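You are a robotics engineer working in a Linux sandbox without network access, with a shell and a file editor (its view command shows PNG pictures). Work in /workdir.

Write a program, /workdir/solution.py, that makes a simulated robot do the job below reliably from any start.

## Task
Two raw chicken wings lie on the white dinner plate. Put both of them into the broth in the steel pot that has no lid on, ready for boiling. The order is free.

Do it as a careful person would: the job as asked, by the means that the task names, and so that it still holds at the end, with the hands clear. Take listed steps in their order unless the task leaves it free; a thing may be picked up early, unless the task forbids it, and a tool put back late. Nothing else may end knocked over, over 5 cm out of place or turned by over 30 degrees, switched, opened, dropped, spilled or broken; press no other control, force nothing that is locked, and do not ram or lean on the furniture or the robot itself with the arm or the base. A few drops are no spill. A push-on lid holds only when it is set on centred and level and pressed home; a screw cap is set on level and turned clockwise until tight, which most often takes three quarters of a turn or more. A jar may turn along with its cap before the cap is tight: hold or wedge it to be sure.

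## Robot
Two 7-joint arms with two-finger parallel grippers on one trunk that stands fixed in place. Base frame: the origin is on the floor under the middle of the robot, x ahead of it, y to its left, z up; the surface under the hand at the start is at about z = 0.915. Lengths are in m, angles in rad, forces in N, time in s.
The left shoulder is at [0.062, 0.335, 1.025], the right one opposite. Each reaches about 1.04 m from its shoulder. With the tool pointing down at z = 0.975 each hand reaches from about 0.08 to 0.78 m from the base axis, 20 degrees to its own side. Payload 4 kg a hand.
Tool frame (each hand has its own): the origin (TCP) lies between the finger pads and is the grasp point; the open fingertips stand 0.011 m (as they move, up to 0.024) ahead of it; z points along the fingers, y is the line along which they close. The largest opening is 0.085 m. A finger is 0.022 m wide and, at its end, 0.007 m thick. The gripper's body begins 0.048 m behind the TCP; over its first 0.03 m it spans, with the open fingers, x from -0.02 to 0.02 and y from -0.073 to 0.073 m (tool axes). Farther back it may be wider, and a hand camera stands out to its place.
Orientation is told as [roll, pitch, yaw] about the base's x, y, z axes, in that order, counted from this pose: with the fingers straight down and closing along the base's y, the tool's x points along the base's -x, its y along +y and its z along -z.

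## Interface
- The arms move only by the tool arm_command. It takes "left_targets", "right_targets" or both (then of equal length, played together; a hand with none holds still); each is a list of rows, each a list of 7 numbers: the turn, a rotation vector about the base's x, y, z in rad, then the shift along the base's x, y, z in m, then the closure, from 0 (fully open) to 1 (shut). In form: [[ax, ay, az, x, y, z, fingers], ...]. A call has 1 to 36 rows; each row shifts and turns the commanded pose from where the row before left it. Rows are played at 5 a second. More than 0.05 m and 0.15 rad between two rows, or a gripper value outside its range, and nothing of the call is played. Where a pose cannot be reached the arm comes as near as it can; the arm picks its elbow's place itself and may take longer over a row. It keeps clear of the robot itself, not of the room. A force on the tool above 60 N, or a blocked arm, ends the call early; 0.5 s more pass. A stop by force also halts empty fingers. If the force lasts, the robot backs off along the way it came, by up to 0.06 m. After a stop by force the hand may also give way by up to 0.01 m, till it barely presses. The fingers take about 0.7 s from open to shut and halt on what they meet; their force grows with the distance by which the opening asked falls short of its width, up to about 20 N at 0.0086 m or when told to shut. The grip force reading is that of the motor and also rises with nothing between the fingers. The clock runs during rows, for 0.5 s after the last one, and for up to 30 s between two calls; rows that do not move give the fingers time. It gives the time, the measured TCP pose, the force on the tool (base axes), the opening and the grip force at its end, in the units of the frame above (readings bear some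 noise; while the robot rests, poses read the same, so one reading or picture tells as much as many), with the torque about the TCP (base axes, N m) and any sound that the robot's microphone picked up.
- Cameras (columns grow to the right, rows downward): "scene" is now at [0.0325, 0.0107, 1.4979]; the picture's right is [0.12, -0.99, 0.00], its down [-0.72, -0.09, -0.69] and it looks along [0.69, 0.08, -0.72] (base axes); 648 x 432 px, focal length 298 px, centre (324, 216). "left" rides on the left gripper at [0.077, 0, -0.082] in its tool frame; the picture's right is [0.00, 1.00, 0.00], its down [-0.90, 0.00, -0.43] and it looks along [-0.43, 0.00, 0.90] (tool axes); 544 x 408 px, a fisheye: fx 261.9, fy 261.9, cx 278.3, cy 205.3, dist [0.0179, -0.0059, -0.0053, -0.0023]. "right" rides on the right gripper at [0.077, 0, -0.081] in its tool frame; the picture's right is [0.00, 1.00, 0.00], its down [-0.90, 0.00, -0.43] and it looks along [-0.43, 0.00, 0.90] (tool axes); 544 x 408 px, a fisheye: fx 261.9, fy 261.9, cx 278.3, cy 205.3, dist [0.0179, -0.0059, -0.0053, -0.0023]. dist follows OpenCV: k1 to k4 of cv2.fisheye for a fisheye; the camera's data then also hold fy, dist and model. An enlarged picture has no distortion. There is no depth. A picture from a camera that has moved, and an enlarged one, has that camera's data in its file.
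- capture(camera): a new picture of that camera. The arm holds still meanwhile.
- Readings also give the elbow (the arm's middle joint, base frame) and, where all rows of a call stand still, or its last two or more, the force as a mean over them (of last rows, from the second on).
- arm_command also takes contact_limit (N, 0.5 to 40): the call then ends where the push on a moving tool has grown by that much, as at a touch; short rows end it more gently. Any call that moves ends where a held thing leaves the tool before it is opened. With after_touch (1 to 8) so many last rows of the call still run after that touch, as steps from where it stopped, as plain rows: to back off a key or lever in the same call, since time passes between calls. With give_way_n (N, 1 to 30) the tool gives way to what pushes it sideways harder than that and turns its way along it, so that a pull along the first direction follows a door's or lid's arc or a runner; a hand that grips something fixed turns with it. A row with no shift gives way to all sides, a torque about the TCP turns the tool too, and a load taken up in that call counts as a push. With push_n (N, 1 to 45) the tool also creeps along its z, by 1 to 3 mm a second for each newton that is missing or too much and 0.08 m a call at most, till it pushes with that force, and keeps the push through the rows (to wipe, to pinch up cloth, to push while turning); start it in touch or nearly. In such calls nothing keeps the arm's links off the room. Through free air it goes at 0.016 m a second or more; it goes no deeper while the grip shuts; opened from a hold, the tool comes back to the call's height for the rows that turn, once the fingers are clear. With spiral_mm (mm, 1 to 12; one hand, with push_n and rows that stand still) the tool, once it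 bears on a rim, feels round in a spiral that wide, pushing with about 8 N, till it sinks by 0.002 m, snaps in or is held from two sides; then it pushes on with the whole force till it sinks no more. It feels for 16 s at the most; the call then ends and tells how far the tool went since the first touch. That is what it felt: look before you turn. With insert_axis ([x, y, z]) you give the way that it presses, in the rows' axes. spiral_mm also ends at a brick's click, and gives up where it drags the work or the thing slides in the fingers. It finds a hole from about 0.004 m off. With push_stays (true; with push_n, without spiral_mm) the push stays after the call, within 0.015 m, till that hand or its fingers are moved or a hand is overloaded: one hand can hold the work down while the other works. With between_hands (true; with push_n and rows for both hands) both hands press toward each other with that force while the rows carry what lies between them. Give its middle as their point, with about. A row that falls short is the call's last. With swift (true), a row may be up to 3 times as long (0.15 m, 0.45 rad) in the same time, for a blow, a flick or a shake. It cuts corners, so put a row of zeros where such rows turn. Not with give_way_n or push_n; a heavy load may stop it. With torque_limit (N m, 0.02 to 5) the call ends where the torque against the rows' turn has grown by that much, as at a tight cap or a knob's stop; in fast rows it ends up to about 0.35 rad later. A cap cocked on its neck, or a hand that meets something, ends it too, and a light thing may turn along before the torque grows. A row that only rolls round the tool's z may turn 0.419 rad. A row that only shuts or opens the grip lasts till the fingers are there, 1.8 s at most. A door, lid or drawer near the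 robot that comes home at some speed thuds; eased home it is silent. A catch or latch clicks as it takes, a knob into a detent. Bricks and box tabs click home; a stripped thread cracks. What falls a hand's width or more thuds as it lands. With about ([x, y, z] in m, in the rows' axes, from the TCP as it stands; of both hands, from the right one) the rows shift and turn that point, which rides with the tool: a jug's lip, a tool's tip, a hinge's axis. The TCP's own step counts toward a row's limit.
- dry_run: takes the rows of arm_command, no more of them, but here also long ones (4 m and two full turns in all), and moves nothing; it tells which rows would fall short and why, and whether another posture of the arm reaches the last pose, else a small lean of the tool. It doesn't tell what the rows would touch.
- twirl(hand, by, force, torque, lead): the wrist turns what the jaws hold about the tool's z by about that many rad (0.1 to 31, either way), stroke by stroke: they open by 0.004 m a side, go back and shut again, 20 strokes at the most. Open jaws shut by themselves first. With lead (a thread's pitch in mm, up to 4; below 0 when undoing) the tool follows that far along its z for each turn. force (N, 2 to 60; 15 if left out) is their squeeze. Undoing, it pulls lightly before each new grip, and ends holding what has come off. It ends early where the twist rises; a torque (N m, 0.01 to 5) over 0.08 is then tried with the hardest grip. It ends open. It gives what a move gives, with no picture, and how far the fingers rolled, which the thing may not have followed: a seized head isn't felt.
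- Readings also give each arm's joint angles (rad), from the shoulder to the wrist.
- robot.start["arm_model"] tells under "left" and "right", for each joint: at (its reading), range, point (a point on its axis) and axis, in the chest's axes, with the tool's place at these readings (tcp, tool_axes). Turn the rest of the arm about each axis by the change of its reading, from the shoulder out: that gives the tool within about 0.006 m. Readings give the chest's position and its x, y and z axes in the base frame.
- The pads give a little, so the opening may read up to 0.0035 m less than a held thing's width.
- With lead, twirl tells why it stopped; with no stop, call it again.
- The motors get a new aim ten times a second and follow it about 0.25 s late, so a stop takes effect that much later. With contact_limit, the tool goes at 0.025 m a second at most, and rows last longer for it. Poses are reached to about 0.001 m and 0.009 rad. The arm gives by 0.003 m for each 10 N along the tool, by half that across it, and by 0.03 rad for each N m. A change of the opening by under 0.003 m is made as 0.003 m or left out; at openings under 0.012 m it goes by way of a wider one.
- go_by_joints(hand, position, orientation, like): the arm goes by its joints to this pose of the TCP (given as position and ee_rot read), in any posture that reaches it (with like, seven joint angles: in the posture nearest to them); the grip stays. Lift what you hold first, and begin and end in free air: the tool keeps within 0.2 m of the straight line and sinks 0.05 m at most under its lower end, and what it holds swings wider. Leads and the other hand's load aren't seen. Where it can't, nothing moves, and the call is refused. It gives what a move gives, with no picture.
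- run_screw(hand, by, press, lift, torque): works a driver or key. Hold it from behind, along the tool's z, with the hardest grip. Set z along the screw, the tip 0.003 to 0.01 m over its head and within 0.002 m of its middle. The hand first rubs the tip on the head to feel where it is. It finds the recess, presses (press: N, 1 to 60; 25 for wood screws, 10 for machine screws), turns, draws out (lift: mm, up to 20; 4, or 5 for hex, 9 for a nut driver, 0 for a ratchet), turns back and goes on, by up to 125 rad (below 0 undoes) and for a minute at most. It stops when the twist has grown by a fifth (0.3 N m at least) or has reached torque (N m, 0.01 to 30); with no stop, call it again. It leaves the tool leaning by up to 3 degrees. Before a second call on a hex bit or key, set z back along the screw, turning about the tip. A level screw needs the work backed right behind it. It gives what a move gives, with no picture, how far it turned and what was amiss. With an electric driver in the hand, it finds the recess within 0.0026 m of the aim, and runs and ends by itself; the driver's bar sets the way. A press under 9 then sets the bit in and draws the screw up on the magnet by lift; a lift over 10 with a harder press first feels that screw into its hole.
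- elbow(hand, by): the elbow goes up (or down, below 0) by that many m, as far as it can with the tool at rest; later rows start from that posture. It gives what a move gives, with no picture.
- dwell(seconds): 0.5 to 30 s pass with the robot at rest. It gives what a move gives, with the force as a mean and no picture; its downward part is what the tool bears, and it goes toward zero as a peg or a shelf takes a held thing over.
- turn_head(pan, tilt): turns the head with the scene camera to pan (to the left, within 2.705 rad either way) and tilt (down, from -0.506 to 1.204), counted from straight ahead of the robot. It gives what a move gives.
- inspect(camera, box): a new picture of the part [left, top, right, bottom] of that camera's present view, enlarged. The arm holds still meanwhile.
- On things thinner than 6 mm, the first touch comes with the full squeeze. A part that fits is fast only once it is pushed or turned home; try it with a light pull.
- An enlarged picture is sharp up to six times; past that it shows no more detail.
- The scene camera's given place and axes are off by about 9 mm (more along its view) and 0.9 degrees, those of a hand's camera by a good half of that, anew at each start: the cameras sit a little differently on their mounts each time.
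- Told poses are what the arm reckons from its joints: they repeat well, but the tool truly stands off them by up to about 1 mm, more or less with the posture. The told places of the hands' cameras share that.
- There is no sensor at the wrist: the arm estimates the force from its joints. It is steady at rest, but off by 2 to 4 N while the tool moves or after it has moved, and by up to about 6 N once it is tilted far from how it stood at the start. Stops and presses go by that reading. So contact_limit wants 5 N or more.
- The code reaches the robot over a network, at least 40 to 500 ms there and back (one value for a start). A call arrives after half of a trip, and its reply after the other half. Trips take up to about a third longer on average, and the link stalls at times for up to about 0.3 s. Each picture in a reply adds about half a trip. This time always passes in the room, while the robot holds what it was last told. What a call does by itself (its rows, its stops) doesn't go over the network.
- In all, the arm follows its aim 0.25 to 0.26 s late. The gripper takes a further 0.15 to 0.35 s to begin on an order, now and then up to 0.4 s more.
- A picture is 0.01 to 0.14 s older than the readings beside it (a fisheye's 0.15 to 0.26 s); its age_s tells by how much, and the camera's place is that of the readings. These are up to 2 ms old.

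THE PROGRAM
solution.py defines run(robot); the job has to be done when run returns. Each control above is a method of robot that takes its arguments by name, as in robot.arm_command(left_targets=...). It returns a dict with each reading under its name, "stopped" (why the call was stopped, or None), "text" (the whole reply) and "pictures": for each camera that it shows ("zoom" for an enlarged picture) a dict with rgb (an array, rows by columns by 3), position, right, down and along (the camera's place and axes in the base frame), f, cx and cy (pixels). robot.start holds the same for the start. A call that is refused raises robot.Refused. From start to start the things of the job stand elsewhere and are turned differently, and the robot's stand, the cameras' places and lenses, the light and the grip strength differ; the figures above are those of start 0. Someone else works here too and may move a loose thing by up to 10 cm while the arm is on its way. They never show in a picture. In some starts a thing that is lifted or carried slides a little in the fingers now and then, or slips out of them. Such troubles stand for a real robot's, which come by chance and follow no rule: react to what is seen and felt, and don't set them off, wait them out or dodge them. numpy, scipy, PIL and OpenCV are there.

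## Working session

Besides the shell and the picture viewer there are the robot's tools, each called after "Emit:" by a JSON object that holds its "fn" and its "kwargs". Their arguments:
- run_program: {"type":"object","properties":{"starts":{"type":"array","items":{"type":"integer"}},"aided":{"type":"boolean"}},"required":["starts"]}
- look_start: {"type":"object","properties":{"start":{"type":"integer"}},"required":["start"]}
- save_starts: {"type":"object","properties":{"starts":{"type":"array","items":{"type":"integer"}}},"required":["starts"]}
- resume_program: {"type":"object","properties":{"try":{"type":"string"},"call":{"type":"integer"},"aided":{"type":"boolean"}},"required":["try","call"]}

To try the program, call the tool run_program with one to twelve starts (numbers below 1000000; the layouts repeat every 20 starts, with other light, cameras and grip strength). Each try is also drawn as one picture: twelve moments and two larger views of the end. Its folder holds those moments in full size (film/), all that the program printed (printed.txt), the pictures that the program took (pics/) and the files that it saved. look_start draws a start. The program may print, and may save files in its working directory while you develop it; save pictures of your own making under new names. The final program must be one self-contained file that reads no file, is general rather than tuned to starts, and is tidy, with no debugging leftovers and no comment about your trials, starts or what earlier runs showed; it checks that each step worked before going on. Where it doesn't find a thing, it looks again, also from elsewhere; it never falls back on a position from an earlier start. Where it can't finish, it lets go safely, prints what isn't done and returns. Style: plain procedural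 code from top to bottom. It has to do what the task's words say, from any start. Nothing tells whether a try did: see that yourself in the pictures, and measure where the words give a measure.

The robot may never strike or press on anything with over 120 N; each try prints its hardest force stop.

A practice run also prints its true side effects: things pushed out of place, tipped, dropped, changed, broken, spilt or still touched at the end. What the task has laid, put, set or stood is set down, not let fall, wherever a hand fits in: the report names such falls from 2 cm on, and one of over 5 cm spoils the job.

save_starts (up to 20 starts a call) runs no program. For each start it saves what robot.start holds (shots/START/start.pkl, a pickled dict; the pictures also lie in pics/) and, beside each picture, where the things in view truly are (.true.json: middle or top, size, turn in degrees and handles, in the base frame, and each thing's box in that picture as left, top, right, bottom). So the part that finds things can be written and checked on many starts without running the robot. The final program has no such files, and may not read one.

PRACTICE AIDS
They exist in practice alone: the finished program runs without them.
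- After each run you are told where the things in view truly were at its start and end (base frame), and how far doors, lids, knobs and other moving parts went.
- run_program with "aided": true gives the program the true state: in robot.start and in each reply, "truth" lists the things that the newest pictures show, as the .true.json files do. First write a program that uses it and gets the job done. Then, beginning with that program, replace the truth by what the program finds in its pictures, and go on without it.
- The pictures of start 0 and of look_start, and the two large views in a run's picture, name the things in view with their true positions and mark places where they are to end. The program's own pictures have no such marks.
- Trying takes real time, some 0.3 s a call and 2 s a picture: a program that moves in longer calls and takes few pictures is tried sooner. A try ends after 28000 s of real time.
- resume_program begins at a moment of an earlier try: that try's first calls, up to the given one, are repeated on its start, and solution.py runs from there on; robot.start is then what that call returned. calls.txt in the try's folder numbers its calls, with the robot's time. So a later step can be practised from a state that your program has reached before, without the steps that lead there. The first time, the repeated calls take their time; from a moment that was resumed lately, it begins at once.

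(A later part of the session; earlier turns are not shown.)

```bash
cd /workdir; wc -l dev/main.py; cat dev/main.py
```

```text
903 dev/main.py
"""Put the two chicken wings from the dinner plate into the broth of the open pot.

A pose is [x, y, z, yaw, lean_x, lean_y]: the TCP, the turn about the fingers, and the angle
by which the fingers point away from straight down, toward the base's x and y.
"""
import cv2
import numpy as np
from scipy import ndimage
from scipy.spatial import KDTree
from scipy.spatial.transform import Rotation
import pickle  #DEV
LOG = []  #DEV
np.set_printoptions(suppress=True, linewidth=200)  #DEV

# Sizes of the things (m); heights are in the base frame.
COUNTER_Z, COUNTER_FRONT_X = 0.915, 0.22
PLATE_R, PLATE_Z = 0.134, 0.939
PLATE_PROFILE = ([0.070, 0.090, PLATE_R, PLATE_R + 0.001], [0.922, 0.936, 0.940, COUNTER_Z])
POT_INNER_R, POT_OUTER_R, POT_HANDLE_R = 0.113, 0.128, 0.165
POT_FLOOR_Z, POT_RIM_Z = 0.922, 1.090
TRAY_RIM_Z = 0.960
WING_Z = 0.938
WING_AREA = 0.0040

# The robot.
SIDE = {"left": 1, "right": -1}
UPPER_ARM, FOREARM, WRIST_TO_TCP = 0.420, 0.314, 0.310
LEAST_SPAN, MOST_SPAN = 0.255, 0.700
FULL_OPENING = 0.085
FINGER_WIDTH, FINGER_THICKNESS = 0.022, 0.007
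ELBOW_UP = [0.0, 0.1, 0.0, 1.1, 0.0, 1.9, 0.0]
TRAVEL_Z = 1.20
GRIP_FORCE = 13.0
FAIR_GRIP_MERIT = 7.0
MOST_ROUNDS = 16

# Outer points of knuckles, hand camera, rear box, wrist module and wrist, in tool axes.
HAND_POINTS = np.array(
    [(x, s * y, z) for s in (1, -1) for x, y, z in [
        (0.02, 0.062, -0.02), (-0.02, 0.062, -0.02), (0.02, 0.075, -0.05), (-0.02, 0.075, -0.05),
        (0.02, 0.075, -0.09), (-0.02, 0.075, -0.09), (0.092, 0.018, -0.065), (0.107, 0.018, -0.09),
        (-0.062, 0.02, -0.06), (-0.062, 0.02, -0.10), (0.085, 0.045, -0.12), (0.085, 0.045, -0.15)]]
    + [(0.045 * np.cos(a), 0.045 * np.sin(a), z)
       for a in np.arange(8) * np.pi / 4 for z in (-0.12, -0.16, -0.20, -0.24)])


# ---------------------------------------------------------------- geometry

def unit(angle):
    return np.array([np.cos(angle), np.sin(angle)])


def norm(vectors):
    return np.linalg.norm(vectors, axis=-1)


def toward(start, end):
    """The level unit vector from one place to another."""
    return (end[:2] - start[:2]) / norm(end[:2] - start[:2])


def shoulder(hand):
    return np.array([0.06, 0.33 * SIDE[hand], 1.025])


def bearing(hand, place):
    """Direction from the shoulder to a place."""
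    dx, dy = np.asarray(place)[:2] - shoulder(hand)[:2]
    return np.arctan2(dy, dx)


def turn_of(pose):
    return Rotation.from_rotvec([pose[5], -pose[4], 0]) * Rotation.from_euler("z", pose[3])


def to_base(pose, points):
    """Points given in tool axes, in the base frame."""
    return pose[:3] + turn_of(pose).apply(np.asarray(points) * [-1, 1, -1])


def backward(pose):
    """The change of a pose for each metre that the hand draws back along its fingers."""
    return np.r_[to_base(pose, [0, 0, -1]) - pose[:3], 0, 0, 0]


def pose_now(rig):
    hand, state = rig["hand"], rig["state"]
    position = np.array(state[hand + "_position"])
    turn = Rotation.from_euler("xyz", state[hand + "_ee_rot"])
    along = turn.apply([0, 0, -1])
    lean = along[:2] / np.sinc(np.arccos(min(1.0, -along[2])) / np.pi)
    yaw = (Rotation.from_rotvec([lean[1], -lean[0], 0]).inv() * turn).as_rotvec()[2]
    outward = bearing(hand, position)
    return np.r_[position, outward + (yaw - outward) % (2 * np.pi), lean]


def arm_span(rig, pose):
    """The vector from the shoulder to the wrist."""
    return to_base(pose, [0, 0, -WRIST_TO_TCP]) - shoulder(rig["hand"])


def reaching(rig, xy, z, yaw=None, lean=(0.0, 0.0)):
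    """The pose at a place, leaning outward as much more as the arm needs to get there.
    Without a yaw the hand camera is on the far side."""
    outward = bearing(rig["hand"], xy)
    pose = np.r_[xy, z, outward + np.pi if yaw is None else yaw, lean]
    for _ in range(45):
        span = arm_span(rig, pose)
        length = norm(span)
        if length < MOST_SPAN:
            inner = np.arccos((FOREARM ** 2 + length ** 2 - UPPER_ARM ** 2) / (2 * FOREARM * length))
            bend = np.arcsin(span[2] / length) - inner + np.pi / 2 - pose[4:] @ unit(outward)
            if bend < 1.9:
                break
        pose[4:] += 0.02 * unit(outward)
    return pose


def fingertips(opening):
    """Corners of the two fingertips in tool axes; they stand out farther as they close."""
    ahead = 0.024 - 1.8 * opening ** 2
    return np.array([(x, s * (opening / 2 + y), ahead) for s in (1, -1)
                     for x in (-FINGER_WIDTH / 2, FINGER_WIDTH / 2) for y in (0, FINGER_THICKNESS)])


def room_beside_pot(rig, pose):
    """How far the hand stays from the outside of the pot, wherever its handles point."""
    points = to_base(pose, np.r_[HAND_POINTS, fingertips(FULL_OPENING)])
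    radius = np.where(points[:, 2] > POT_RIM_Z - 0.06, POT_HANDLE_R, POT_OUTER_R)
    return np.maximum(norm(points[:, :2] - rig["pot"]) - radius, points[:, 2] - POT_RIM_Z).min()


# ---------------------------------------------------------------- motion

def move(robot, rig, poses, step=0.035, **options):
    """Go through the poses with the present finger order. Tells whether the last was reached."""
    at, rows = pose_now(rig), []
    closure = float(np.clip(1 - rig["opening"] / FULL_OPENING, 0, 1))
    for goal in poses:
        count = int(np.ceil(max(norm((goal - at)[:3]) / step, norm((goal - at)[3:]) / 0.12, 1)))
        change = (goal - at) / count
        for _ in range(count):
            turn = (turn_of(at + change) * turn_of(at).inv()).as_rotvec()
            rows.append([*turn.tolist(), *change[:3].tolist(), closure])
            at = at + change
    for first in range(0, len(rows), 36):
        targets = {rig["hand"] + "_targets": rows[first:first + 36]}
        rig["state"] = robot.arm_command(**targets, **options)
        note(rig, "move")  #DEV
        if rig["state"]["stopped"] or "out of reach" in rig["state"]["text"]:
            return False
    return norm(pose_now(rig)[:3] - at[:3]) < 0.01


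def set_fingers(robot, rig, opening):
    rig["opening"] = float(np.clip(opening, 0, FULL_OPENING))
    row = [0, 0, 0, 0, 0, 0, 1 - rig["opening"] / FULL_OPENING]
    rig["state"] = robot.arm_command(**{rig["hand"] + "_targets": [row]})
    note(rig, "fingers")  #DEV


def travel(robot, rig, goal):
    """Go to a pose in free air: straight if the way is short or high and clear of the pot, else over it."""
    here = pose_now(rig)
    line = [here + t * (goal - here) for t in np.linspace(0, 1, 15)]
    least = np.clip(min(room_beside_pot(rig, here), room_beside_pot(rig, goal)) - 0.003, 0, 0.03)
    short_or_high = norm((goal - here)[:2]) < 0.17 or min(here[2], goal[2]) > POT_RIM_Z + 0.045
    if short_or_high and min(room_beside_pot(rig, pose) for pose in line) >= least:
        return move(robot, rig, [goal])
    above = [reaching(rig, pose[:2], max(pose[2], TRAVEL_Z), pose[3], pose[4:]) for pose in (here, goal)]
    return move(robot, rig, above + [goal])


def park(robot, rig, hand):
    """Bring a hand up and out to its side, out of the head camera's view."""
    shift = np.array([0.34, 0.40 * SIDE[hand], 1.22]) - rig["state"][hand + "_position"]
    count = int(norm(shift) / 0.035) + 1
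    row = [0, 0, 0, *(shift / count).tolist(), 0]
    rig["state"] = robot.arm_command(**{hand + "_targets": [row] * count})


def unflip_wrist(robot, rig):
    """A far lean can flip the wrist over, which leaves it little room to turn. Flip it back, high beside
    the body and with the hand nearly in line with the forearm, where that takes the least swing."""
    hand = rig["hand"]
    if rig["state"][hand + "_joint angles"][5] > 0:
        return
    pose = np.array([0.54, 0.35 * SIDE[hand], 1.26, np.pi - 0.5 * SIDE[hand], 1.0, 0.0])
    if travel(robot, rig, pose):
        print(" joints before", rig["state"][hand + "_joint angles"])  #DEV
        try:
            rig["state"] = robot.go_by_joints(hand=hand, position=pose[:3].tolist(), like=ELBOW_UP,
                                              orientation=turn_of(pose).as_euler("xyz").tolist())
        except robot.Refused:
            print("The wrist stays flipped; going on with it as it is.")
        print(" joints after", rig["state"][hand + "_joint angles"])  #DEV


def grip_reading(rig):
    return rig["state"][rig["hand"] + "_opening"], rig["state"][rig["hand"] + "_finger_force"]


def holding(rig):
    opening, force = grip_reading(rig)
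    return opening > 0.012 and force > 2.5


def squeeze(robot, rig):
    """Close on soft meat step by step until the grip is firm. Tells whether something is held."""
    for _ in range(8):
        _, force = grip_reading(rig)
        if force > 0.8 * GRIP_FORCE or rig["opening"] < 0.013:
            break
        set_fingers(robot, rig, rig["opening"] - max(0.003, 0.0009 * (GRIP_FORCE - force)))
    return holding(rig)


# ---------------------------------------------------------------- pictures

def camera_axes(picture):
    return np.array([picture["right"], picture["down"], picture["along"]])


def corrected(picture, error):
    """A hand camera's picture with its mounting error (shift in its axes, roll) taken out."""
    axes = camera_axes(picture)
    right, down, _ = Rotation.from_rotvec([0, 0, error[3]]).as_matrix() @ axes
    return dict(picture, position=picture["position"] + error[:3] @ axes, right=right, down=down)


def hand_picture(robot, rig):
    LOG.append(robot.capture(camera=rig["hand"])["pictures"][rig["hand"]]); LOG[-1] = (LOG[-1], dict(rig, state=None), pose_now(rig)); return corrected(LOG[-1][0], rig["camera_error"])  #DEV
    picture = robot.capture(camera=rig["hand"])["pictures"][rig["hand"]]
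    return corrected(picture, rig["camera_error"])


def project(picture, points):
    """Column, row and depth at which points of the base frame show."""
    x, y, z = np.moveaxis((points - picture["position"]) @ camera_axes(picture).T, -1, 0)
    if picture.get("model") == "fisheye":
        radius = np.hypot(x, y) + 1e-9
        angle = np.arctan2(radius, z)
        scale = angle * np.polyval([*picture["dist"][::-1], 1], angle ** 2) / radius
    else:
        scale = 1 / np.maximum(z, 1e-3)
    return (picture["cx"] + picture["f"] * x * scale,
            picture["cy"] + picture.get("fy", picture["f"]) * y * scale, z)


def top_view(picture, centre, half, z, pitch):
    """The picture laid onto the level plane at height z: colours, places and what is in view."""
    steps = np.arange(-round(half / pitch), round(half / pitch) + 1) * pitch
    xy = np.dstack(np.meshgrid(centre[0] + steps, centre[1] + steps, indexing="ij"))
    col, row, depth = project(picture, np.dstack([xy, np.full(xy.shape[:2], z)]))
    height, width = picture["rgb"].shape[:2]
    seen = (depth > 0.02) & (col > 1) & (col < width - 2) & (row > 1) & (row < height - 2)
    rgb = cv2.remap(picture["rgb"].astype(np.float32), col.astype(np.float32), row.astype(np.float32),
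                    cv2.INTER_LINEAR)
    return rgb, xy, seen


def raised(picture, xy, z):
    """Where the lines of sight to places at the wings' usual height pass another height."""
    camera = picture["position"]
    return xy + (camera[:2] - xy) * (z - WING_Z) / (camera[2] - WING_Z)


def disc(radius):
    return cv2.getStructuringElement(cv2.MORPH_ELLIPSE, (2 * round(radius) + 1,) * 2)


def median_colour(pixels):
    """The median colour of a surface. If its red is burnt out, that is judged from the dimmer parts."""
    colour = np.median(pixels, axis=0)
    dimmer = pixels[(pixels[:, 0] < 248) & (pixels[:, 1] > 0.78 * colour[1])]
    if colour[0] > 240 and len(dimmer) > 30:
        colour[0] = max(colour[0], colour[1] * np.percentile(dimmer[:, 0] / dimmer[:, 1], 60))
    return colour


def find_rings(picture, centre, half, z, radii, pitch):
    """Level circles with edges between the two radii, best first: (score, centre, colour inside)."""
    rgb, xy, seen = top_view(picture, centre, half, z, pitch)
    along_x, along_y = np.gradient(cv2.GaussianBlur(np.log(rgb.mean(2) + 10), (0, 0), 1.0))
    edges = (along_x + 1j * along_y) ** 2
    edges *= ndimage.binary_erosion(seen, iterations=3) / (np.abs(edges) + 0.03 ** 2)
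    steps = np.arange(-int(radii[1] / pitch) - 1, int(radii[1] / pitch) + 2) * pitch
    offset = steps[:, None] + 1j * steps
    ring = ((abs(offset) >= radii[0]) & (abs(offset) <= radii[1])) * np.exp(2j * np.angle(offset))
    ring /= np.abs(ring).sum()
    score = sum(cv2.filter2D(part(edges), -1, part(ring), borderType=cv2.BORDER_CONSTANT)
                for part in (np.real, np.imag))
    rings = []
    for peak in map(tuple, np.argwhere((score == ndimage.maximum_filter(score, 31)) & (score > 0.2))):
        inside = seen & (abs(norm(xy - xy[peak]) - 0.7 * radii[0]) < 0.2 * radii[0])
        if inside.any():
            rings.append((score[peak], xy[peak], median_colour(rgb[inside])))
    return sorted(rings, key=lambda found: -found[0])


def find_plate(picture, centre, half, pitch):
    """Centre and colour of the bright round plate, or None."""
    radii = (PLATE_R - 2 * pitch, PLATE_R + 2 * pitch)
    for score, xy, colour in find_rings(picture, centre, half, PLATE_Z, radii, pitch):
        print("   plate ring", round(score, 2), xy.round(3), colour.round())  #DEV
        if score > 0.4 and colour.mean() > 1.5 * np.percentile(picture["rgb"], 35):
            return xy, colour
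    return None


def find_pot(picture, centre, half, pitch, white):
    """Centre of the open pot's rim, or None. It is dark inside, where a lid would be light."""
    for score, xy, colour in find_rings(picture, centre, half, POT_RIM_Z, (POT_INNER_R, POT_OUTER_R + 0.001), pitch):
        print("   pot ring", round(score, 2), xy.round(3), round(colour.mean() / white.mean(), 2))  #DEV
        if score > 0.28 and colour.mean() < 0.45 * white.mean():
            return xy
    return None


def fit_camera_error(picture, pose, opening):
    """The hand camera's mounting error, from the outline of the dark fingertips against the plate,
    and how well that outline fits (1 at best)."""
    inner, outer, edge = opening / 2, opening / 2 + FINGER_THICKNESS, FINGER_WIDTH / 2
    tip = fingertips(opening)[0, 2]
    outline = [((edge, inner, tip), (-edge, inner, tip), (0, -0.7, 0.4)),
               ((edge, inner, tip), (edge, outer, tip), (0.5, 0, 0.7)),
               ((edge, outer, tip), (edge, outer, tip - 0.012), (0, 0.8, 0))]
    points = np.concatenate([np.linspace(start, end, 8)[1:-1] for start, end, _ in outline])
    outward = np.repeat([direction for _, _, direction in outline], 6, axis=0)
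    points, outward = (np.r_[half, half * [1, -1, 1]] for half in (points, outward))
    red = cv2.GaussianBlur(picture["rgb"][..., 0].astype(np.float32), (0, 0), 0.7)
    bright = np.clip((red / np.percentile(red, 90) - 0.3) / 0.4, 0, 1)
    best = np.zeros(4)
    for step, count, rolls, margin in ((0.0015, 15, (0,), 0.002), (0.0005, 6, np.arange(-6, 7) * 0.005, 0.001)):
        shifts = best[:3] + (np.indices([2 * count + 1] * 3).reshape(3, -1).T - count) * step
< truncated lines 338-588 >
...ree[cells[..., 0], cells[..., 1]].min(1)
                merit = (np.minimum(gap, 0.010) + 1.5 * np.minimum(hand_room, 0.016) + 0.1 * hand_room
                         + np.minimum(wall_room, 0.012) - 0.005 * abs(twist) - 0.005 * abs(tilt))
                for pose in avoid:
                    merit -= 0.01 * (norm(offsets + pot - pose[:2]) < 0.015) + 0.01 * (abs(way[0][3] - pose[3]) < 0.5)
                merit[(hand_room < 0.009) | (wall_room < 0.004)] = -np.inf
                k = merit.argmax()
                if merit[k] > best_merit:
                    best_merit, best = merit[k], [pose + np.r_[offsets[k], 0, 0, 0, 0] for pose in way]
                    info = (offsets[k], round(twist, 2), tilt, "gap", gap[k].round(3), "hand", hand_room[k].round(3), "wall", wall_room[k].round(3))  #DEV
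    if best: print("   set down", *info)  #DEV
    return best


# ---------------------------------------------------------------- steps of the job

def survey(robot, rig):
    """Find plate and pot with the head camera, turning the head if need be. Tells whether it did."""
    for hand in SIDE:
        park(robot, rig, hand)
    for pan, tilt in ((0.0, 0.78), (0.25, 0.7), (-0.25, 0.7), (0.0, 0.95), (0.55, 0.8), (-0.55, 0.8)):
        robot.turn_head(pan=pan, tilt=tilt)
        picture = robot.capture(camera="scene")["pictures"]["scene"]
        plate = find_plate(picture, (0.55, 0.0), 0.65, 0.003)
        pot = None if plate is None else find_pot(picture, (0.55, 0.0), 0.65, 0.003, plate[1])
        if pot is not None:
            rig.update(plate=plate[0], pot=pot)
            return True
    return False


def look_from(robot, rig, place, z, yaw=None):
    """A picture of a place with the hand camera nearly above it."""
    yaw = bearing(rig["hand"], place) + np.pi if yaw is None else yaw
    travel(robot, rig, reaching(rig, place + 0.04 * unit(yaw), z, yaw))
    return hand_picture(robot, rig)


def look_at_plate(robot, rig):
    for z in (1.15, 1.22):
        picture = look_from(robot, rig, rig["plate"], z)
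        plate = find_plate(picture, rig["plate"], 0.3, 0.002)
        if plate:
            rig["plate"], rig["white"] = plate
            return picture
    return None


def calibrate(robot, rig):
    """Hold the open fingers before the plate to learn how the hand camera really sits."""
    for z, turn in ((1.05, 0.0), (1.03, 0.6), (1.04, -0.6)):
        if look_at_plate(robot, rig) is None:
            continue
        yaw = bearing(rig["hand"], rig["plate"]) + np.pi + turn
        travel(robot, rig, reaching(rig, rig["plate"] - 0.05 * unit(yaw), z, yaw))
        error, fit = fit_camera_error(hand_picture(robot, rig), pose_now(rig), grip_reading(rig)[0])
        if fit > 0.55:
            rig["camera_error"] = error
            return


def look_at_pot(robot, rig):
    """Hover over the pot and find its rim, following it if it has been moved."""
    for z in (TRAVEL_Z, TRAVEL_Z, TRAVEL_Z + 0.03, TRAVEL_Z + 0.03):
        loaded = holding(rig)
        outward = unit(bearing(rig["hand"], rig["pot"]))
        arrived = travel(robot, rig, reaching(rig, rig["pot"] - 0.035 * outward, z, lean=0.35 * outward))
        if loaded and not holding(rig):
            return None
        picture = hand_picture(robot, rig)
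        pot = find_pot(picture, rig["pot"], 0.3, 0.0015, (2 if loaded else 1.3) * rig["white"])
        if pot is not None:
            moved, rig["pot"] = norm(pot - rig["pot"]), pot
            if arrived and moved < 0.03:
                return picture
    return None


def wings_at_plate(robot, rig):
    picture = look_at_plate(robot, rig)
    return [] if picture is None else find_wings(picture, rig, rig["plate"], 0.2)


def wings_on_the_way(robot, rig):
    """Look for a wing that has been moved off the plate or has fallen between plate and pot."""
    between = (rig["plate"] + rig["pot"]) / 2
    aside = toward(rig["plate"], rig["pot"])[::-1] * [-1, 1]
    for place in (between, between + 0.15 * aside, between - 0.15 * aside):
        wings = find_wings(look_from(robot, rig, place, TRAVEL_Z), rig, place, 0.25)
        if wings:
            return wings
    return []


def nearest_wing(picture, rig, place):
    """The wing nearest to a place and the other ones in view."""
    wings = find_wings(picture, rig, place, 0.2)
    wings.sort(key=lambda wing: norm(wing.mean(0) - place))
    return (wings[0], wings[1:]) if wings else (None, [])


def still_there(wing, later, spot):
    """Whether the part of a wing round a spot is covered by its outline in a later picture."""
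    part = wing[norm(wing - spot) < 0.025][::10]
    return later is not None and np.mean(norm(part[:, None] - later[::5]).min(1) < 0.004) > 0.75


def lower_to(robot, rig, goal):
    """Go down gently and ease off at a touch. Tells whether the fingers got low enough to grip."""
    if not move(robot, rig, [goal], 0.005, contact_limit=6):
        move(robot, rig, [pose_now(rig) + [0, 0, 0.004, 0, 0, 0]])
    return pose_now(rig)[2] < goal[2] + 0.014


def draw_off_wall(robot, rig, grasp):
    """Where the plate's wall keeps the fingers high, slide the wing inward and reach deeper round it."""
    here, opening = pose_now(rig), min(grasp["opening"], grasp["width"] + 0.006)
    inward = np.r_[toward(here, rig["plate"]), 0, 0, 0, 0]
    options = [lowered(rig, here + shift * inward, opening, grasp["width"]) for shift in np.arange(9) * 0.005]
    deep = min(options, key=lambda pose: pose[2] + 0.1 * norm(pose[:2] - here[:2]))
    if deep[2] < here[2] - 0.005:
        set_fingers(robot, rig, 0.85 * grasp["width"])
        move(robot, rig, [np.r_[deep[:2], here[2:]]], 0.005)
        set_fingers(robot, rig, opening)
        lower_to(robot, rig, deep)


def slide(robot, rig, first, last):
    """Push a wing along with the shut fingertips or, if they come down on it, draw it with a light press.
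    If they meet something higher than a wing, they only draw back."""
    print("   slide", first.round(3), (last - first)[:2].round(3))  #DEV
    above = first + [0, 0, 0.04, 0, 0, 0]
    rig["opening"] = 0.0
    rig["strokes"].append((first, last))
    if travel(robot, rig, above + 0.05 * backward(first)) and move(robot, rig, [above], 0.02):
        if move(robot, rig, [first], 0.005, contact_limit=6):
            move(robot, rig, [last], 0.005, contact_limit=12)
        elif pose_now(rig)[2] < first[2] + 0.035:
            here = pose_now(rig)
            move(robot, rig, [here] * 3 + [here + last - first], 0.006, push_n=5, insert_axis=[0, 0, -1])
        move(robot, rig, [pose_now(rig) + 0.10 * backward(first)], 0.02)


def look_at_wing(robot, rig, wing):
    """Take a close picture of a wing, from above with the hand turned for the grip or past the pot's
    rim, and follow it if it has been moved. Gives the picture, the wing and the other wings."""
    for _ in range(3):
        place = wing.mean(0)
        if norm(place - rig["pot"]) > 0.27:
            grasp = plan_grasp(rig, wing, [])
            picture = look_from(robot, rig, place, 1.07, grasp["pose"][3] if grasp else None)
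        else:
            to_pot = toward(place, rig["pot"])
            travel(robot, rig, reaching(rig, place - 0.11 * to_pot, 1.10, lean=0.35 * to_pot))
            picture = hand_picture(robot, rig)
        plate = find_plate(picture, rig["plate"], 0.3, 0.002)
        if plate:
            rig["plate"] = plate[0]
        wing, others = nearest_wing(picture, rig, place)
        if wing is None or norm(wing.mean(0) - place) < 0.035:
            break
    return picture, wing, others


def plate_came_along(robot, rig):
    """Whether the plate follows a short move of the wing that was lifted from its rim."""
    move(robot, rig, [pose_now(rig) + np.r_[0.025 * toward(pose_now(rig), rig["plate"]), 0, 0, 0, 0]], 0.01)
    plate = find_plate(hand_picture(robot, rig), rig["plate"], 0.3, 0.002)
    return plate is None or norm(plate[0] - rig["plate"]) > 0.012


def pick_up(robot, rig, wing):
    """Look closely at a wing, pinch it and lift it a little. Gives the grasp, or None.
    A wing that has no room for that is slid into the open instead."""
    picture, wing, others = look_at_wing(robot, rig, wing)
    if wing is None:
        return None
    grasp = None if under_rim(rig, wing) else plan_grasp(rig, wing, others)
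    if grasp is None:
        stroke = plan_slide(picture, rig, wing)
        if stroke:
            slide(robot, rig, *stroke)
        else:
            rig["strokes"].clear()
        return None
    start, goal, back = pose_now(rig), grasp["pose"], backward(grasp["pose"])
    on_rim = on_plate(rig, wing.mean(0)) and norm(wing - rig["plate"]).max() > PLATE_R - 0.01
    rig["opening"] = grasp["opening"]
    if not (travel(robot, rig, goal + 0.10 * back) and move(robot, rig, [goal + 0.065 * back], 0.02)):
        rig["unreached_yaws"].append(goal[3])
        travel(robot, rig, start)
        return None
    later, _ = nearest_wing(hand_picture(robot, rig), rig, wing.mean(0))
    if still_there(wing, later, goal[:2]) and lower_to(robot, rig, goal):
        if in_well(rig, goal):
            draw_off_wall(robot, rig, grasp)
        set_fingers(robot, rig, 0.8 * grasp["width"])
        squeeze(robot, rig)
        for lift in (0.025, 0.075):
            if holding(rig) and squeeze(robot, rig):
                move(robot, rig, [pose_now(rig) + lift * back], lift / 4)
        if holding(rig) and squeeze(robot, rig):
            if not (on_rim and plate_came_along(robot, rig)):
                return grasp
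            move(robot, rig, [goal + 0.004 * back], 0.01)
        set_fingers(robot, rig, grasp["opening"])
    rig["failed_grips"].append((goal[:2], goal[3]))
    move(robot, rig, [goal + 0.10 * back], 0.02)
    return None


def lay_in_pot(robot, rig, grasp):
    """Carry the wing to the pot, lower it until it rests on the floor, let go and come out."""
    avoid = []
    for attempt in range(4):
        if look_at_pot(robot, rig) is None or not squeeze(robot, rig):
            return
        way = plan_set_down(rig, grasp, avoid)
        if way is None:
            return
        hover, top = pose_now(rig), reaching(rig, way[0][:2], TRAVEL_Z - 0.02, way[0][3], way[0][4:])
        if not move(robot, rig, [top, way[0]], 0.025):
            avoid.append(way[3])
            move(robot, rig, [hover])
            continue
        pot = find_pot(hand_picture(robot, rig), rig["pot"], 0.3, 0.0015, 2 * rig["white"])
        if pot is not None and norm(pot - rig["pot"]) > 0.007:
            move(robot, rig, [top])
            continue
        if move(robot, rig, way[1:3], 0.01, contact_limit=8):
            move(robot, rig, [way[3] - [0, 0, 0.005, 0, 0, 0]], 0.005, contact_limit=6)
        if holding(rig) and pose_now(rig)[2] < POT_FLOOR_Z + (0.045 if attempt < 2 else 0.07):
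            set_fingers(robot, rig, grasp["width"] + 0.008)
        avoid.append(way[3])
        move(robot, rig, [pose for pose in way[::-1] if pose[2] > pose_now(rig)[2] + 0.02] + [top], 0.015)
        if not holding(rig):
            return


def put_back(robot, rig, place):
    """Set the wing that is in the hand down at a place on the plate or the counter."""
    here = pose_now(rig)
    yaw = here[3] + bearing(rig["hand"], place) - bearing(rig["hand"], here)
    above, low = (reaching(rig, place, z, yaw) for z in (1.04, support_height(rig, place) + 0.024))
    if travel(robot, rig, above) and holding(rig):
        move(robot, rig, [low], 0.005, contact_limit=6)
        if pose_now(rig)[2] < low[2] + 0.045:
            set_fingers(robot, rig, grip_reading(rig)[0] + 0.025)
        move(robot, rig, [above], 0.02)


def next_wing(rig, wings):
    """Wings in the plate's well go first, and of these the more spread one, which needs more room."""
    return max(wings, key=lambda wing: (in_well(rig, wing.mean(0)), min(cv2.minAreaRect(np.float32(wing))[1])))


def do_job(robot, rig):
    """Gives None when both wings lie in the broth, else what is left undone."""
    if not survey(robot, rig):
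        return "the plate and the open pot were not found, no wing was moved"
    hand = rig["hand"] = "left" if rig["pot"][1] > -0.03 else "right"
    rig["state"] = robot.go_by_joints(hand=hand, position=[0.34, 0.36 * SIDE[hand], 1.22],
                                      orientation=[0, 0, np.pi], like=ELBOW_UP)
    calibrate(robot, rig)
    if rig["white"] is None:
        return "the hand camera did not find the plate, no wing was moved"
    count, pot_seen = 0, False
    for _ in range(MOST_ROUNDS):
        rig["opening"] = FULL_OPENING
        unflip_wrist(robot, rig)
        if not pot_seen:
            picture = look_at_pot(robot, rig)
            if picture is None:
                survey(robot, rig)
                continue
            rig["in_pot"], count = find_wings_in_pot(picture, rig["pot"])
        wings = wings_at_plate(robot, rig)
        if count >= 2 and not any(on_plate(rig, wing.mean(0)) for wing in wings):
            return None
        wings = wings or wings_on_the_way(robot, rig)
        grasp = pick_up(robot, rig, next_wing(rig, wings)) if wings else None
        pot_seen = bool(wings)
        if grasp is None:
            continue
        # A grip taken on the plate's rim is shallow: such a wing is set down in the well and gripped anew.
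        shallow = grasp["pose"][2] > WING_Z + 0.012 and not in_well(rig, grasp["pose"])
        if not shallow:
            lay_in_pot(robot, rig, grasp)
            pot_seen = False
        if holding(rig):
            put_back(robot, rig, rig["plate"] if shallow else grasp["pose"][:2])
        if holding(rig):
            return "a wing could not be set down in the pot"
    return f"only {count} of the two wings could be seen in the broth"


def note(rig, what):  #DEV
    s, h = rig["state"], rig["hand"]  #DEV
    extra = [k for k in s if not k.startswith(("left_", "right_", "chest", "head", "left joints", "right joints", "t", "stopped", "pictures"))]  #DEV
    print(s["t"], what, pose_now(rig).round(3), s[h + "_force"], round(rig["opening"], 4), *grip_reading(rig), (s["stopped"] or "")[:110], [(k, s[k]) for k in extra] or "")  #DEV


def run(robot):
    rig = {"state": robot.start, "hand": None, "opening": FULL_OPENING, "camera_error": np.zeros(4),
           "white": None, "failed_grips": [], "unreached_yaws": [], "strokes": []}
    try:
        undone = do_job(robot, rig)
    except robot.Refused as refusal:
        undone = f"the robot refused a call ({refusal})"
    try:
        if rig["hand"]:
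            if holding(rig):
                put_back(robot, rig, rig["plate"])
            travel(robot, rig, reaching(rig, (0.38, 0.33 * SIDE[rig["hand"]]), TRAVEL_Z))
    except robot.Refused as refusal:
        print(f"The hand could not be taken clear ({refusal}).")
    pickle.dump(LOG, open("log.pkl", "wb"))  #DEV
    print(f"Not done: {undone}." if undone else "Both wings lie in the broth.")
```

```bash
cd /workdir; sed -n 336,592p dev/main.py
```

```text
        best_contrast = -np.inf
        for roll in rolls:
            rolled = corrected(picture, np.array([0, 0, 0, roll]))
            values = []
            for side in (margin, -margin):
                samples = to_base(pose, points + side * outward) - (shifts @ camera_axes(picture))[:, None]
                col, row, _ = project(rolled, samples)
                values.append(ndimage.map_coordinates(bright, [row, col], order=1))
            contrast = (values[0] - values[1]).mean(1)
            if contrast.max() > best_contrast:
                best, best_contrast = np.r_[shifts[contrast.argmax()], roll], contrast.max()
    print("   camera", (best * 1000).round(1), round(best_contrast, 2))  #DEV
    return best, best_contrast


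def patches(mask, pitch, least_area):
    """The connected parts of a mask that are large enough."""
    labels, count = ndimage.label(mask)
    sizes = np.bincount(labels.ravel())
    return [labels == k for k in range(1, count + 1) if sizes[k] * pitch ** 2 >= least_area]


def find_wings(picture, rig, centre, half):
    """The places that each wing outside the pot covers. A wing is redder than the plate. Beside the
    plate it also has to be yellower than the meat tray's pad and to stand out from the dark counter."""
    pitch = 0.001
    rgb, xy, seen = top_view(picture, centre, half, WING_Z, pitch)
    red, green, blue = np.moveaxis(np.log((cv2.GaussianBlur(rgb, (0, 0), 1.2) + 3) / (rig["white"] + 3)), -1, 0)
    redness, yellowness = red - green, cv2.GaussianBlur(green - blue, (0, 0), 3)
    plate = norm(xy - rig["plate"]) < PLATE_R + 0.003
    for z in np.linspace(WING_Z, POT_RIM_Z, 8):
        seen &= norm(raised(picture, xy, z) - rig["pot"]) > POT_OUTER_R
    skin = seen & (red > -1.2) & (redness > np.where(red > -0.6, 0.11, 0.19)) & (redness < 0.6)
    counter = np.where(plate | (blue > -0.35), red.min(), cv2.GaussianBlur(red, (0, 0), 4))
    counter = ndimage.grey_opening(counter, round(0.08 / pitch))
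    skin &= plate | ((yellowness > 0.05) & (red > counter + 0.45) & (xy[..., 0] > COUNTER_FRONT_X))
    skin = cv2.morphologyEx(skin.astype(np.uint8), cv2.MORPH_CLOSE, disc(0.002 / pitch))
    skin = cv2.morphologyEx(ndimage.binary_fill_holes(skin).astype(np.uint8), cv2.MORPH_OPEN, disc(0.004 / pitch))
    wings = []
    for patch in patches(skin, pitch, 0.45 * WING_AREA):
        around = abs(ndimage.distance_transform_edt(~patch) * pitch - 0.006) < 0.002
        stands_out = np.mean((plate | (red < np.median(red[patch]) - 0.3))[around]) > 0.6
        thickness = 2 * ndimage.distance_transform_edt(patch).max() * pitch
        sized = patch.sum() * pitch ** 2 < 2.7 * WING_AREA and thickness > 0.026
        coloured = 0.15 < np.median(redness[patch]) < 0.45 and np.mean((plate | (yellowness > 0.115))[patch]) > 0.5
        print("   blob", xy[patch].mean(0).round(3), round(patch.sum() / 100), stands_out, sized, coloured, [round(float(np.median(a[patch])), 2) for a in (red, redness, yellowness)])  #DEV
        if stands_out and sized and coloured:
            height = max(WING_Z, np.median(support_height(rig, xy[patch])) + 0.015)
            wings.append(raised(picture, xy[patch], height))
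    return wings


def find_light_things(picture, rig, centre):
    """The places round a centre that white things other than the plate cover, such as the meat tray."""
    rgb, xy, seen = top_view(picture, centre, 0.35, TRAY_RIM_Z, 0.005)
    light = ndimage.binary_opening(seen & (rgb[..., 2] > 0.65 * rig["white"][2]), np.ones((2, 2)))
    return xy[light & (norm(xy - rig["plate"]) > PLATE_R + 0.015)]


def find_wings_in_pot(picture, pot):
    """The places that wings cover in the broth, where they are lighter and pinker than the floor."""
    pitch = 0.002
    rgb, xy, _ = top_view(picture, pot, 0.14, WING_Z, pitch)
    floor = norm(xy - pot) < POT_INNER_R - 0.005
    red, green, blue = np.moveaxis(np.log(cv2.GaussianBlur(rgb, (0, 0), 1.3) + 3), -1, 0)
    pink = red - 2 * green + blue
    lighter = cv2.morphologyEx(np.ascontiguousarray(red), cv2.MORPH_TOPHAT, disc(0.03 / pitch))
    flesh = floor & (lighter + 4 * (pink - np.percentile(pink[floor], 35)) > 0.42)
    flesh = cv2.morphologyEx(flesh.astype(np.uint8), cv2.MORPH_OPEN, disc(0.005 / pitch))
    wings = [xy[patch] - pot for patch in patches(flesh, pitch, 0.3 * WING_AREA)]
    count = sum(2 if len(wing) * pitch ** 2 > 1.45 * WING_AREA else 1 for wing in wings)
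    print("   in pot", [((p.mean(0) + pot).round(3), round(len(p) * 0.04)) for p in wings])  #DEV
    return np.concatenate(wings + [np.zeros((0, 2))]), count


# ---------------------------------------------------------------- planning

def support_height(rig, xy):
    return np.interp(norm(xy - rig["plate"]), *PLATE_PROFILE)


def hand_is_clear(rig, pose):
    """Whether the hand's body stays off plate and counter, and off the pot on the way to a pose too."""
    points = to_base(pose, HAND_POINTS)
    return ((points[:, 2] - support_height(rig, points[:, :2])).min() > 0.005
            and all(room_beside_pot(rig, pose + back * backward(pose)) > 0.005 for back in (0, 0.04, 0.08, 0.12)))


def on_plate(rig, place):
    return norm(place[:2] - rig["plate"]) < PLATE_R


def in_well(rig, place):
    """Whether a place is within the plate's flat rim."""
    return norm(place[:2] - rig["plate"]) < 0.10


def under_rim(rig, wing):
    """Whether a wing lies so close beside the plate that a part of it may be under the rim."""
    return not on_plate(rig, wing.mean(0)) and norm(wing - rig["plate"]).min() < PLATE_R + 0.012


def lowered(rig, pose, opening, width):
    """The pose at the height where the closing fingertips just clear the plate or the counter."""
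    tips = to_base(pose, np.r_[fingertips(opening), fingertips(0.7 * width)])
    return pose + [0, 0, 0.002 - (tips[:, 2] - support_height(rig, tips[:, :2])).min(), 0, 0, 0]


def grips_on(wing, others):
    """Ways to pinch a wing's outline: (merit, middle, yaw, width, opening). Wide grips rank low,
    since a spread wing folds up between the fingers and slips out."""
    centre = wing.mean(0)
    found = []
    size = 201
    for yaw in np.radians(np.arange(0, 180, 5)):
        axes = np.array([unit(yaw), unit(yaw + np.pi / 2)])
        own, taken = np.zeros((2, size, size), np.uint8)
        for grid, places in ((own, wing), (taken, np.concatenate([wing] + others))):
            cells = np.round((places - centre) @ axes.T * 1000).astype(int) + size // 2
            grid[tuple(cells[((cells >= 0) & (cells < size)).all(1)].T)] = 1
            grid[:] = cv2.morphologyEx(grid, cv2.MORPH_CLOSE, disc(1))
        for at in range(size // 2 - 40, size // 2 + 41, 2):
            blocked = np.r_[0, taken[at - 13:at + 14].any(0), 0]
            bounds = np.flatnonzero(np.diff(blocked)).reshape(-1, 2)
            for k, (low, high) in enumerate(bounds):
                width = high - low
                gaps = (low - bounds[k - 1, 1] if k else 99, bounds[k + 1, 0] - high if k + 1 < len(bounds) else 99)
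                if not 20 <= width <= 76 or min(gaps) < 9:
                    continue
                play = [min((gap - 7) / 2, 8, (84 - width) / 2) for gap in gaps]
                fill = own[at - 11:at + 12, low:high].mean()
                across = (low - play[0] + high + play[1] - 1) / 2 - size // 2
                lever = np.hypot(at - size // 2, 0.5 * across)
                merit = (10 * fill - 0.06 * lever + 0.25 * min(*play, 6)
                         - 0.1 * max(0, 36 - width) - 0.18 * max(0, width - 57))
                middle = centre + np.array([at - size // 2, across]) @ axes / 1000
                if fill > 0.6:
                    found.append((merit, middle, yaw, width / 1000, (width + sum(play)) / 1000))
    return sorted(found, key=lambda grip: -grip[0])


def plan_grasp(rig, wing, others):
    """The best grip that the hand has room for and that has not failed before, or None; off the plate
    it has to be a fair one. Near the pot the hand leans away, but so that both fingertips stay low."""
    best = None
    for merit, middle, heading, width, opening in grips_on(wing, others):
        if best and merit < best["merit"]:
            break
        merit -= sum(0.8 for xy, yaw in rig["failed_grips"]
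                     if norm(xy - middle) < 0.012 and abs(np.sin(yaw - heading)) < 0.3)
        outward = bearing(rig["hand"], middle)
        to_pot = toward(middle, rig["pot"])
        along = unit(heading) * np.sign(unit(heading) @ to_pot)
        for half_turn in (0, np.pi):
            yaw = outward + (heading + half_turn - outward) % (2 * np.pi)
            if abs(yaw - outward - np.pi) > 2.5 or any(abs(yaw - bad) < 0.8 for bad in rig["unreached_yaws"][-2:]):
                continue
            toward_camera = (wing.mean(0) - middle) @ -unit(yaw)
            upright = merit - 0.05 * abs(yaw - pose_now(rig)[3]) + 10 * min(toward_camera, 0)
            for lean in (0 * to_pot, 0.2 * to_pot, 0.4 * along):
                if best and upright - 2 * norm(lean) < best["merit"]:
                    break
                pose = lowered(rig, reaching(rig, middle, WING_Z + 0.01, yaw, lean), opening, width)
                if hand_is_clear(rig, pose):
                    outline = (wing[::21] - middle) @ np.array([-unit(yaw), unit(yaw + np.pi / 2)]).T
                    outline = outline[norm(outline) < 0.075]
                    best = {"merit": upright - 2 * norm(lean), "pose": pose, "width": width, "opening": opening,
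                            "outline": np.c_[outline, np.full(len(outline), 0.008)]}
    if best: print("   grasp", round(best["merit"], 2), best["pose"].round(3), best["width"], best["opening"])  #DEV
    return best if best and (best["merit"] > FAIR_GRIP_MERIT or on_plate(rig, wing.mean(0))) else None


def freeing_shifts(rig, place, light):
    """Level shifts that give a wing more room, best first. On the plate they lead into the well. Elsewhere
    they lead away from the pot, the plate and other light things, but not to the counter's edge."""
    if on_plate(rig, place):
        return [0.03 * toward(place, rig["plate"] + 0.03 * toward(rig["pot"], rig["plate"]))]
    ways = unit(np.radians(np.arange(90, 271, 15))).T
    path = place + ways * np.linspace(0.02, 0.2, 10)[:, None, None]
    room = np.min([norm(path - rig["pot"]) - POT_HANDLE_R, norm(path - rig["plate"]) - PLATE_R,
                   path[..., 0] - COUNTER_FRONT_X, light.query(path)[0] - 0.01], axis=0)
    return 0.08 * ways[np.argsort(-room.sum(0))[:6]]


def plan_touch(rig, spot, shift):
    """A pose with the shut fingertips low at a spot, leaning clear of the pot all along a shift, or None."""
    low = np.r_[spot, support_height(rig, spot) + 0.009]
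    for lean in np.arange(11) * 0.1:
        for turn in np.arange(7) * -0.4:
            yaw = bearing(rig["hand"], spot) + np.pi + turn * SIDE[rig["hand"]]
            pose = reaching(rig, spot, low[2], yaw, lean * toward(spot, rig["pot"]))
            pose[:3] += low - to_base(pose, fingertips(0).mean(0))
            if all(hand_is_clear(rig, pose + change) for change in (0, [0, 0, 0.04, 0, 0, 0], shift)):
                return pose
    return None


def plan_slide(picture, rig, wing):
    """First and last pose of a new stroke from just behind a wing or from its trailing half, or None."""
    place = wing.mean(0)
    light = KDTree(find_light_things(picture, rig, place))
    for level in freeing_shifts(rig, place, light):
        way, shift = level / norm(level), np.r_[level, 0, 0, 0, 0]
        spots = np.r_[wing, wing - 0.012 * way]
        along, across = ((spots - place) @ [way, way[::-1] * [1, -1]]).T
        fingers = spots + np.multiply.outer([0, 0.025], toward(rig["pot"], place))[:, None]
        on_a_rim = (abs(norm(spots - rig["plate"]) - 0.118) < 0.028) + (light.query(fingers)[0] < 0.016).sum(0)
        for off_pot in np.arange(0.155, 0.20, 0.005):
            usable = (norm(spots - rig["pot"]) > off_pot) & (along < -0.005) & (abs(across) < 0.02)
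            k = np.argmin(np.where(usable, along + 2 * abs(across) + on_a_rim, np.inf))
            pose = plan_touch(rig, spots[k], shift) if usable[k] else None
            if pose is None:
                continue
            ends = [pose + share * shift for share in (1, 0.8, 0.6, 0.45, 0.3)]
            end = next((end for end in ends if norm(arm_span(rig, end)) > LEAST_SPAN), None)
            if end is not None and all(norm((pose - first)[:2]) + norm((end - last)[:2]) > 0.02
                                       for first, last in rig["strokes"]):
                return pose, end
    return None


def plan_set_down(rig, grasp, avoid):
    """Poses that lead down to a free spot on the pot's floor with the hand clear of the wall.
    They end, if possible, at another spot and turn than the poses to avoid."""
    pot = rig["pot"]
    outward = bearing(rig["hand"], pot)
    ahead, aside = unit(outward), unit(outward + np.pi / 2)
    steps = np.arange(-70, 71) * 0.002
    floor = np.dstack(np.meshgrid(steps, steps, indexing="ij"))
    if len(rig["in_pot"]):
        taken = np.zeros(floor.shape[:2], bool)
        taken[tuple(np.round(rig["in_pot"] / 0.002).astype(int).T + 70)] = True
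        layouts = [taken]
    else:
        layouts = [(abs(floor @ ahead) < 0.06) & (side * floor @ aside > 0.005) for side in (1, -1)]
    offsets = floor[44:97:2, 44:97:2].reshape(-1, 2)
    load = np.r_[grasp["outline"], fingertips(grasp["width"] + 0.004)]
    best_merit, best = -np.inf, None
    for taken in layouts:
        free = (ndimage.distance_transform_edt(~taken) - ndimage.distance_transform_edt(taken)) * 0.002
        for twist in np.radians([0, 20, -20, 40, -40, 65, -65, 90, -90]):
            for tilt in (0.0, 0.15, -0.15, 0.28, -0.28):
                lean = 0.15 * ahead + tilt * aside
                way = [reaching(rig, pot, z, outward + np.pi + twist, lean) for z in (1.14, 1.06, 1.0, 0.945)]
                points = np.concatenate([to_base(pose, HAND_POINTS) for pose in way])
                points = points[points[:, 2] < POT_RIM_Z + 0.015, :2] - pot
                hand_room = POT_INNER_R - norm(offsets[:, None] + points).max(1)
                spots = offsets[:, None] + to_base(way[-1], load)[:, :2] - pot
                wall_room = POT_INNER_R - norm(spots).max(1)
                cells = np.clip(np.round(spots / 0.002).astype(int) + 70, 0, 140)
                gap = free[cells[..., 0], cells[..., 1]].min(1)
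                merit = (np.minimum(gap, 0.010) + 1.5 * np.minimum(hand_room, 0.016) + 0.1 * hand_room
                         + np.minimum(wall_room, 0.012) - 0.005 * abs(twist) - 0.005 * abs(tilt))
                for pose in avoid:
                    merit -= 0.01 * (norm(offsets + pot - pose[:2]) < 0.015) + 0.01 * (abs(way[0][3] - pose[3]) < 0.5)
                merit[(hand_room < 0.009) | (wall_room < 0.004)] = -np.inf
                k = merit.argmax()
```

```bash
cd /workdir; ls runs | wc -l; ls runs/041_start303 runs/041_start303/pics | head -40; cat runs/041_start303/printed.txt; ls shots; cat dev/geo.py | head -60; cat dev/mont.py; cat dev/endpots.py
```

```text
159
runs/041_start303:
calls.txt
film
film.png
pics
printed.txt
solution.py

runs/041_start303/pics:
000_left.json
000_left.png
000_right.json
000_right.png
000_scene.json
000_scene.png
004_scene.json
004_scene.png
008_right.json
008_right.png
010_right.json
010_right.png
013_right.json
013_right.png
015_right.json
015_right.png
018_right.json
018_right.png
020_right.json
020_right.png
024_right.json
024_right.png
034_right.json
034_right.png
036_right.json
036_right.png
038_right.json
038_right.png
040_right.json
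040_right.png
049_right.json
Not done: only 1 of the two wings could be seen in the broth.
0
1
10
11
12
13
14
15
16
17
18
19
2
3
4
5
6
7
8
9
import numpy as np, cv2
from scipy.spatial.transform import Rotation as Rot
DOWN=np.diag([-1.,1,-1])
def toolR(rpy): return Rot.from_euler('xyz',rpy).as_matrix()@DOWN
def project(pic,P):
    P=np.asarray(P,float)-pic['position']
    x,y,z=P@pic['right'],P@pic['down'],P@pic['along']
    if pic.get('model')=='fisheye':
        r=np.hypot(x,y)+1e-12; t=np.arctan2(r,z); k=pic['dist']
        td=t*(1+k[0]*t**2+k[1]*t**4+k[2]*t**6+k[3]*t**8)
        return np.stack([pic['cx']+pic['f']*td*x/r,pic['cy']+pic['fy']*td*y/r],-1)
    return np.stack([pic['cx']+pic['f']*x/z,pic['cy']+pic['f']*y/z],-1)
def resample(pic,origin,a,b,ra,rb,res):
    A,B=np.meshgrid(np.arange(ra[0],ra[1],res),np.arange(rb[0],rb[1],res))
    uv=project(pic,np.asarray(origin)+A[...,None]*np.asarray(a)+B[...,None]*np.asarray(b)).astype(np.float32)
    return cv2.remap(pic['rgb'][...,::-1].copy(),uv[...,0],uv[...,1],cv2.INTER_CUBIC)
def grid(im,ra,rb,res,step=0.02):
    im=im.copy(); o=im.copy()
    for v in np.arange(np.ceil(ra[0]/step)*step,ra[1],step):
        u=int(round((v-ra[0])/res)); cv2.line(o,(u,0),(u,im.shape[0]),(0,255,0),1); cv2.putText(im,f'{v*100:.0f}',(u+1,10),0,0.35,(0,255,255),1)
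    for v in np.arange(np.ceil(rb[0]/step)*step,rb[1],step):
        u=int(round((v-rb[0])/res)); cv2.line(o,(0,u),(im.shape[1],u),(0,255,0),1); cv2.putText(im,f'{v*100:.0f}',(0,u-1),0,0.35,(0,255,255),1)
    return cv2.addWeighted(im,0.75,o,0.25,0)
def gam(im,g=0.6): return (255*(im/255.)**g).astype(np.uint8)
import json
def load(f):
    p=json.load(open(f[:-4]+'.json'))
    p={k:(np.array(v) if isinstance(v,list) else v) for k,v in p.items()}
    p['rgb']=cv2.imread(f)[...,::-1].copy()
    return p
import sys, cv2, numpy as np
def mont(files,out,cols=3,w=544,h=408,gamma=1.0):
    ims=[]
    for f in files:
        im=cv2.imread(f) if isinstance(f,str) else f
        s=min(w/im.shape[1],h/im.shape[0])
        im=cv2.resize(im,None,fx=s,fy=s,interpolation=cv2.INTER_AREA if s<1 else cv2.INTER_CUBIC)
        if gamma!=1: im=(255*(im/255.)**gamma).astype(np.uint8)
        c=np.zeros((h,w,3),np.uint8); c[:im.shape[0],:im.shape[1]]=im[:h,:w]
        if isinstance(f,str): cv2.putText(c,'/'.join(f.split('/')[-3::2]),(3,12),0,0.4,(0,255,255),1)
        ims.append(c)
    while len(ims)%cols: ims.append(ims[0]*0)
    cv2.imwrite(out,np.vstack([np.hstack(ims[i:i+cols]) for i in range(0,len(ims),cols)]))
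if __name__=='__main__':
    mont(sys.argv[5:],sys.argv[1],int(sys.argv[2]),int(sys.argv[3]),int(sys.argv[3])*3//4,float(sys.argv[4]))
import sys,glob,cv2,numpy as np
sys.path.insert(0,'dev')
from mont import mont
from geo import gam
ims=[]
for d in sorted(glob.glob(f'runs/{sys.argv[1]}_start*'),key=lambda d:int(d.split('start')[1])):
    f=sorted(glob.glob(d+'/pics/*_left.png'))[-2]
    im=gam(cv2.imread(f),0.6)[60:340,130:430].copy()
    cv2.putText(im,d[5:],(3,14),0,0.5,(0,255,255),1); ims.append(im)
mont(ims,'dev/o.png',4,360,336)
```

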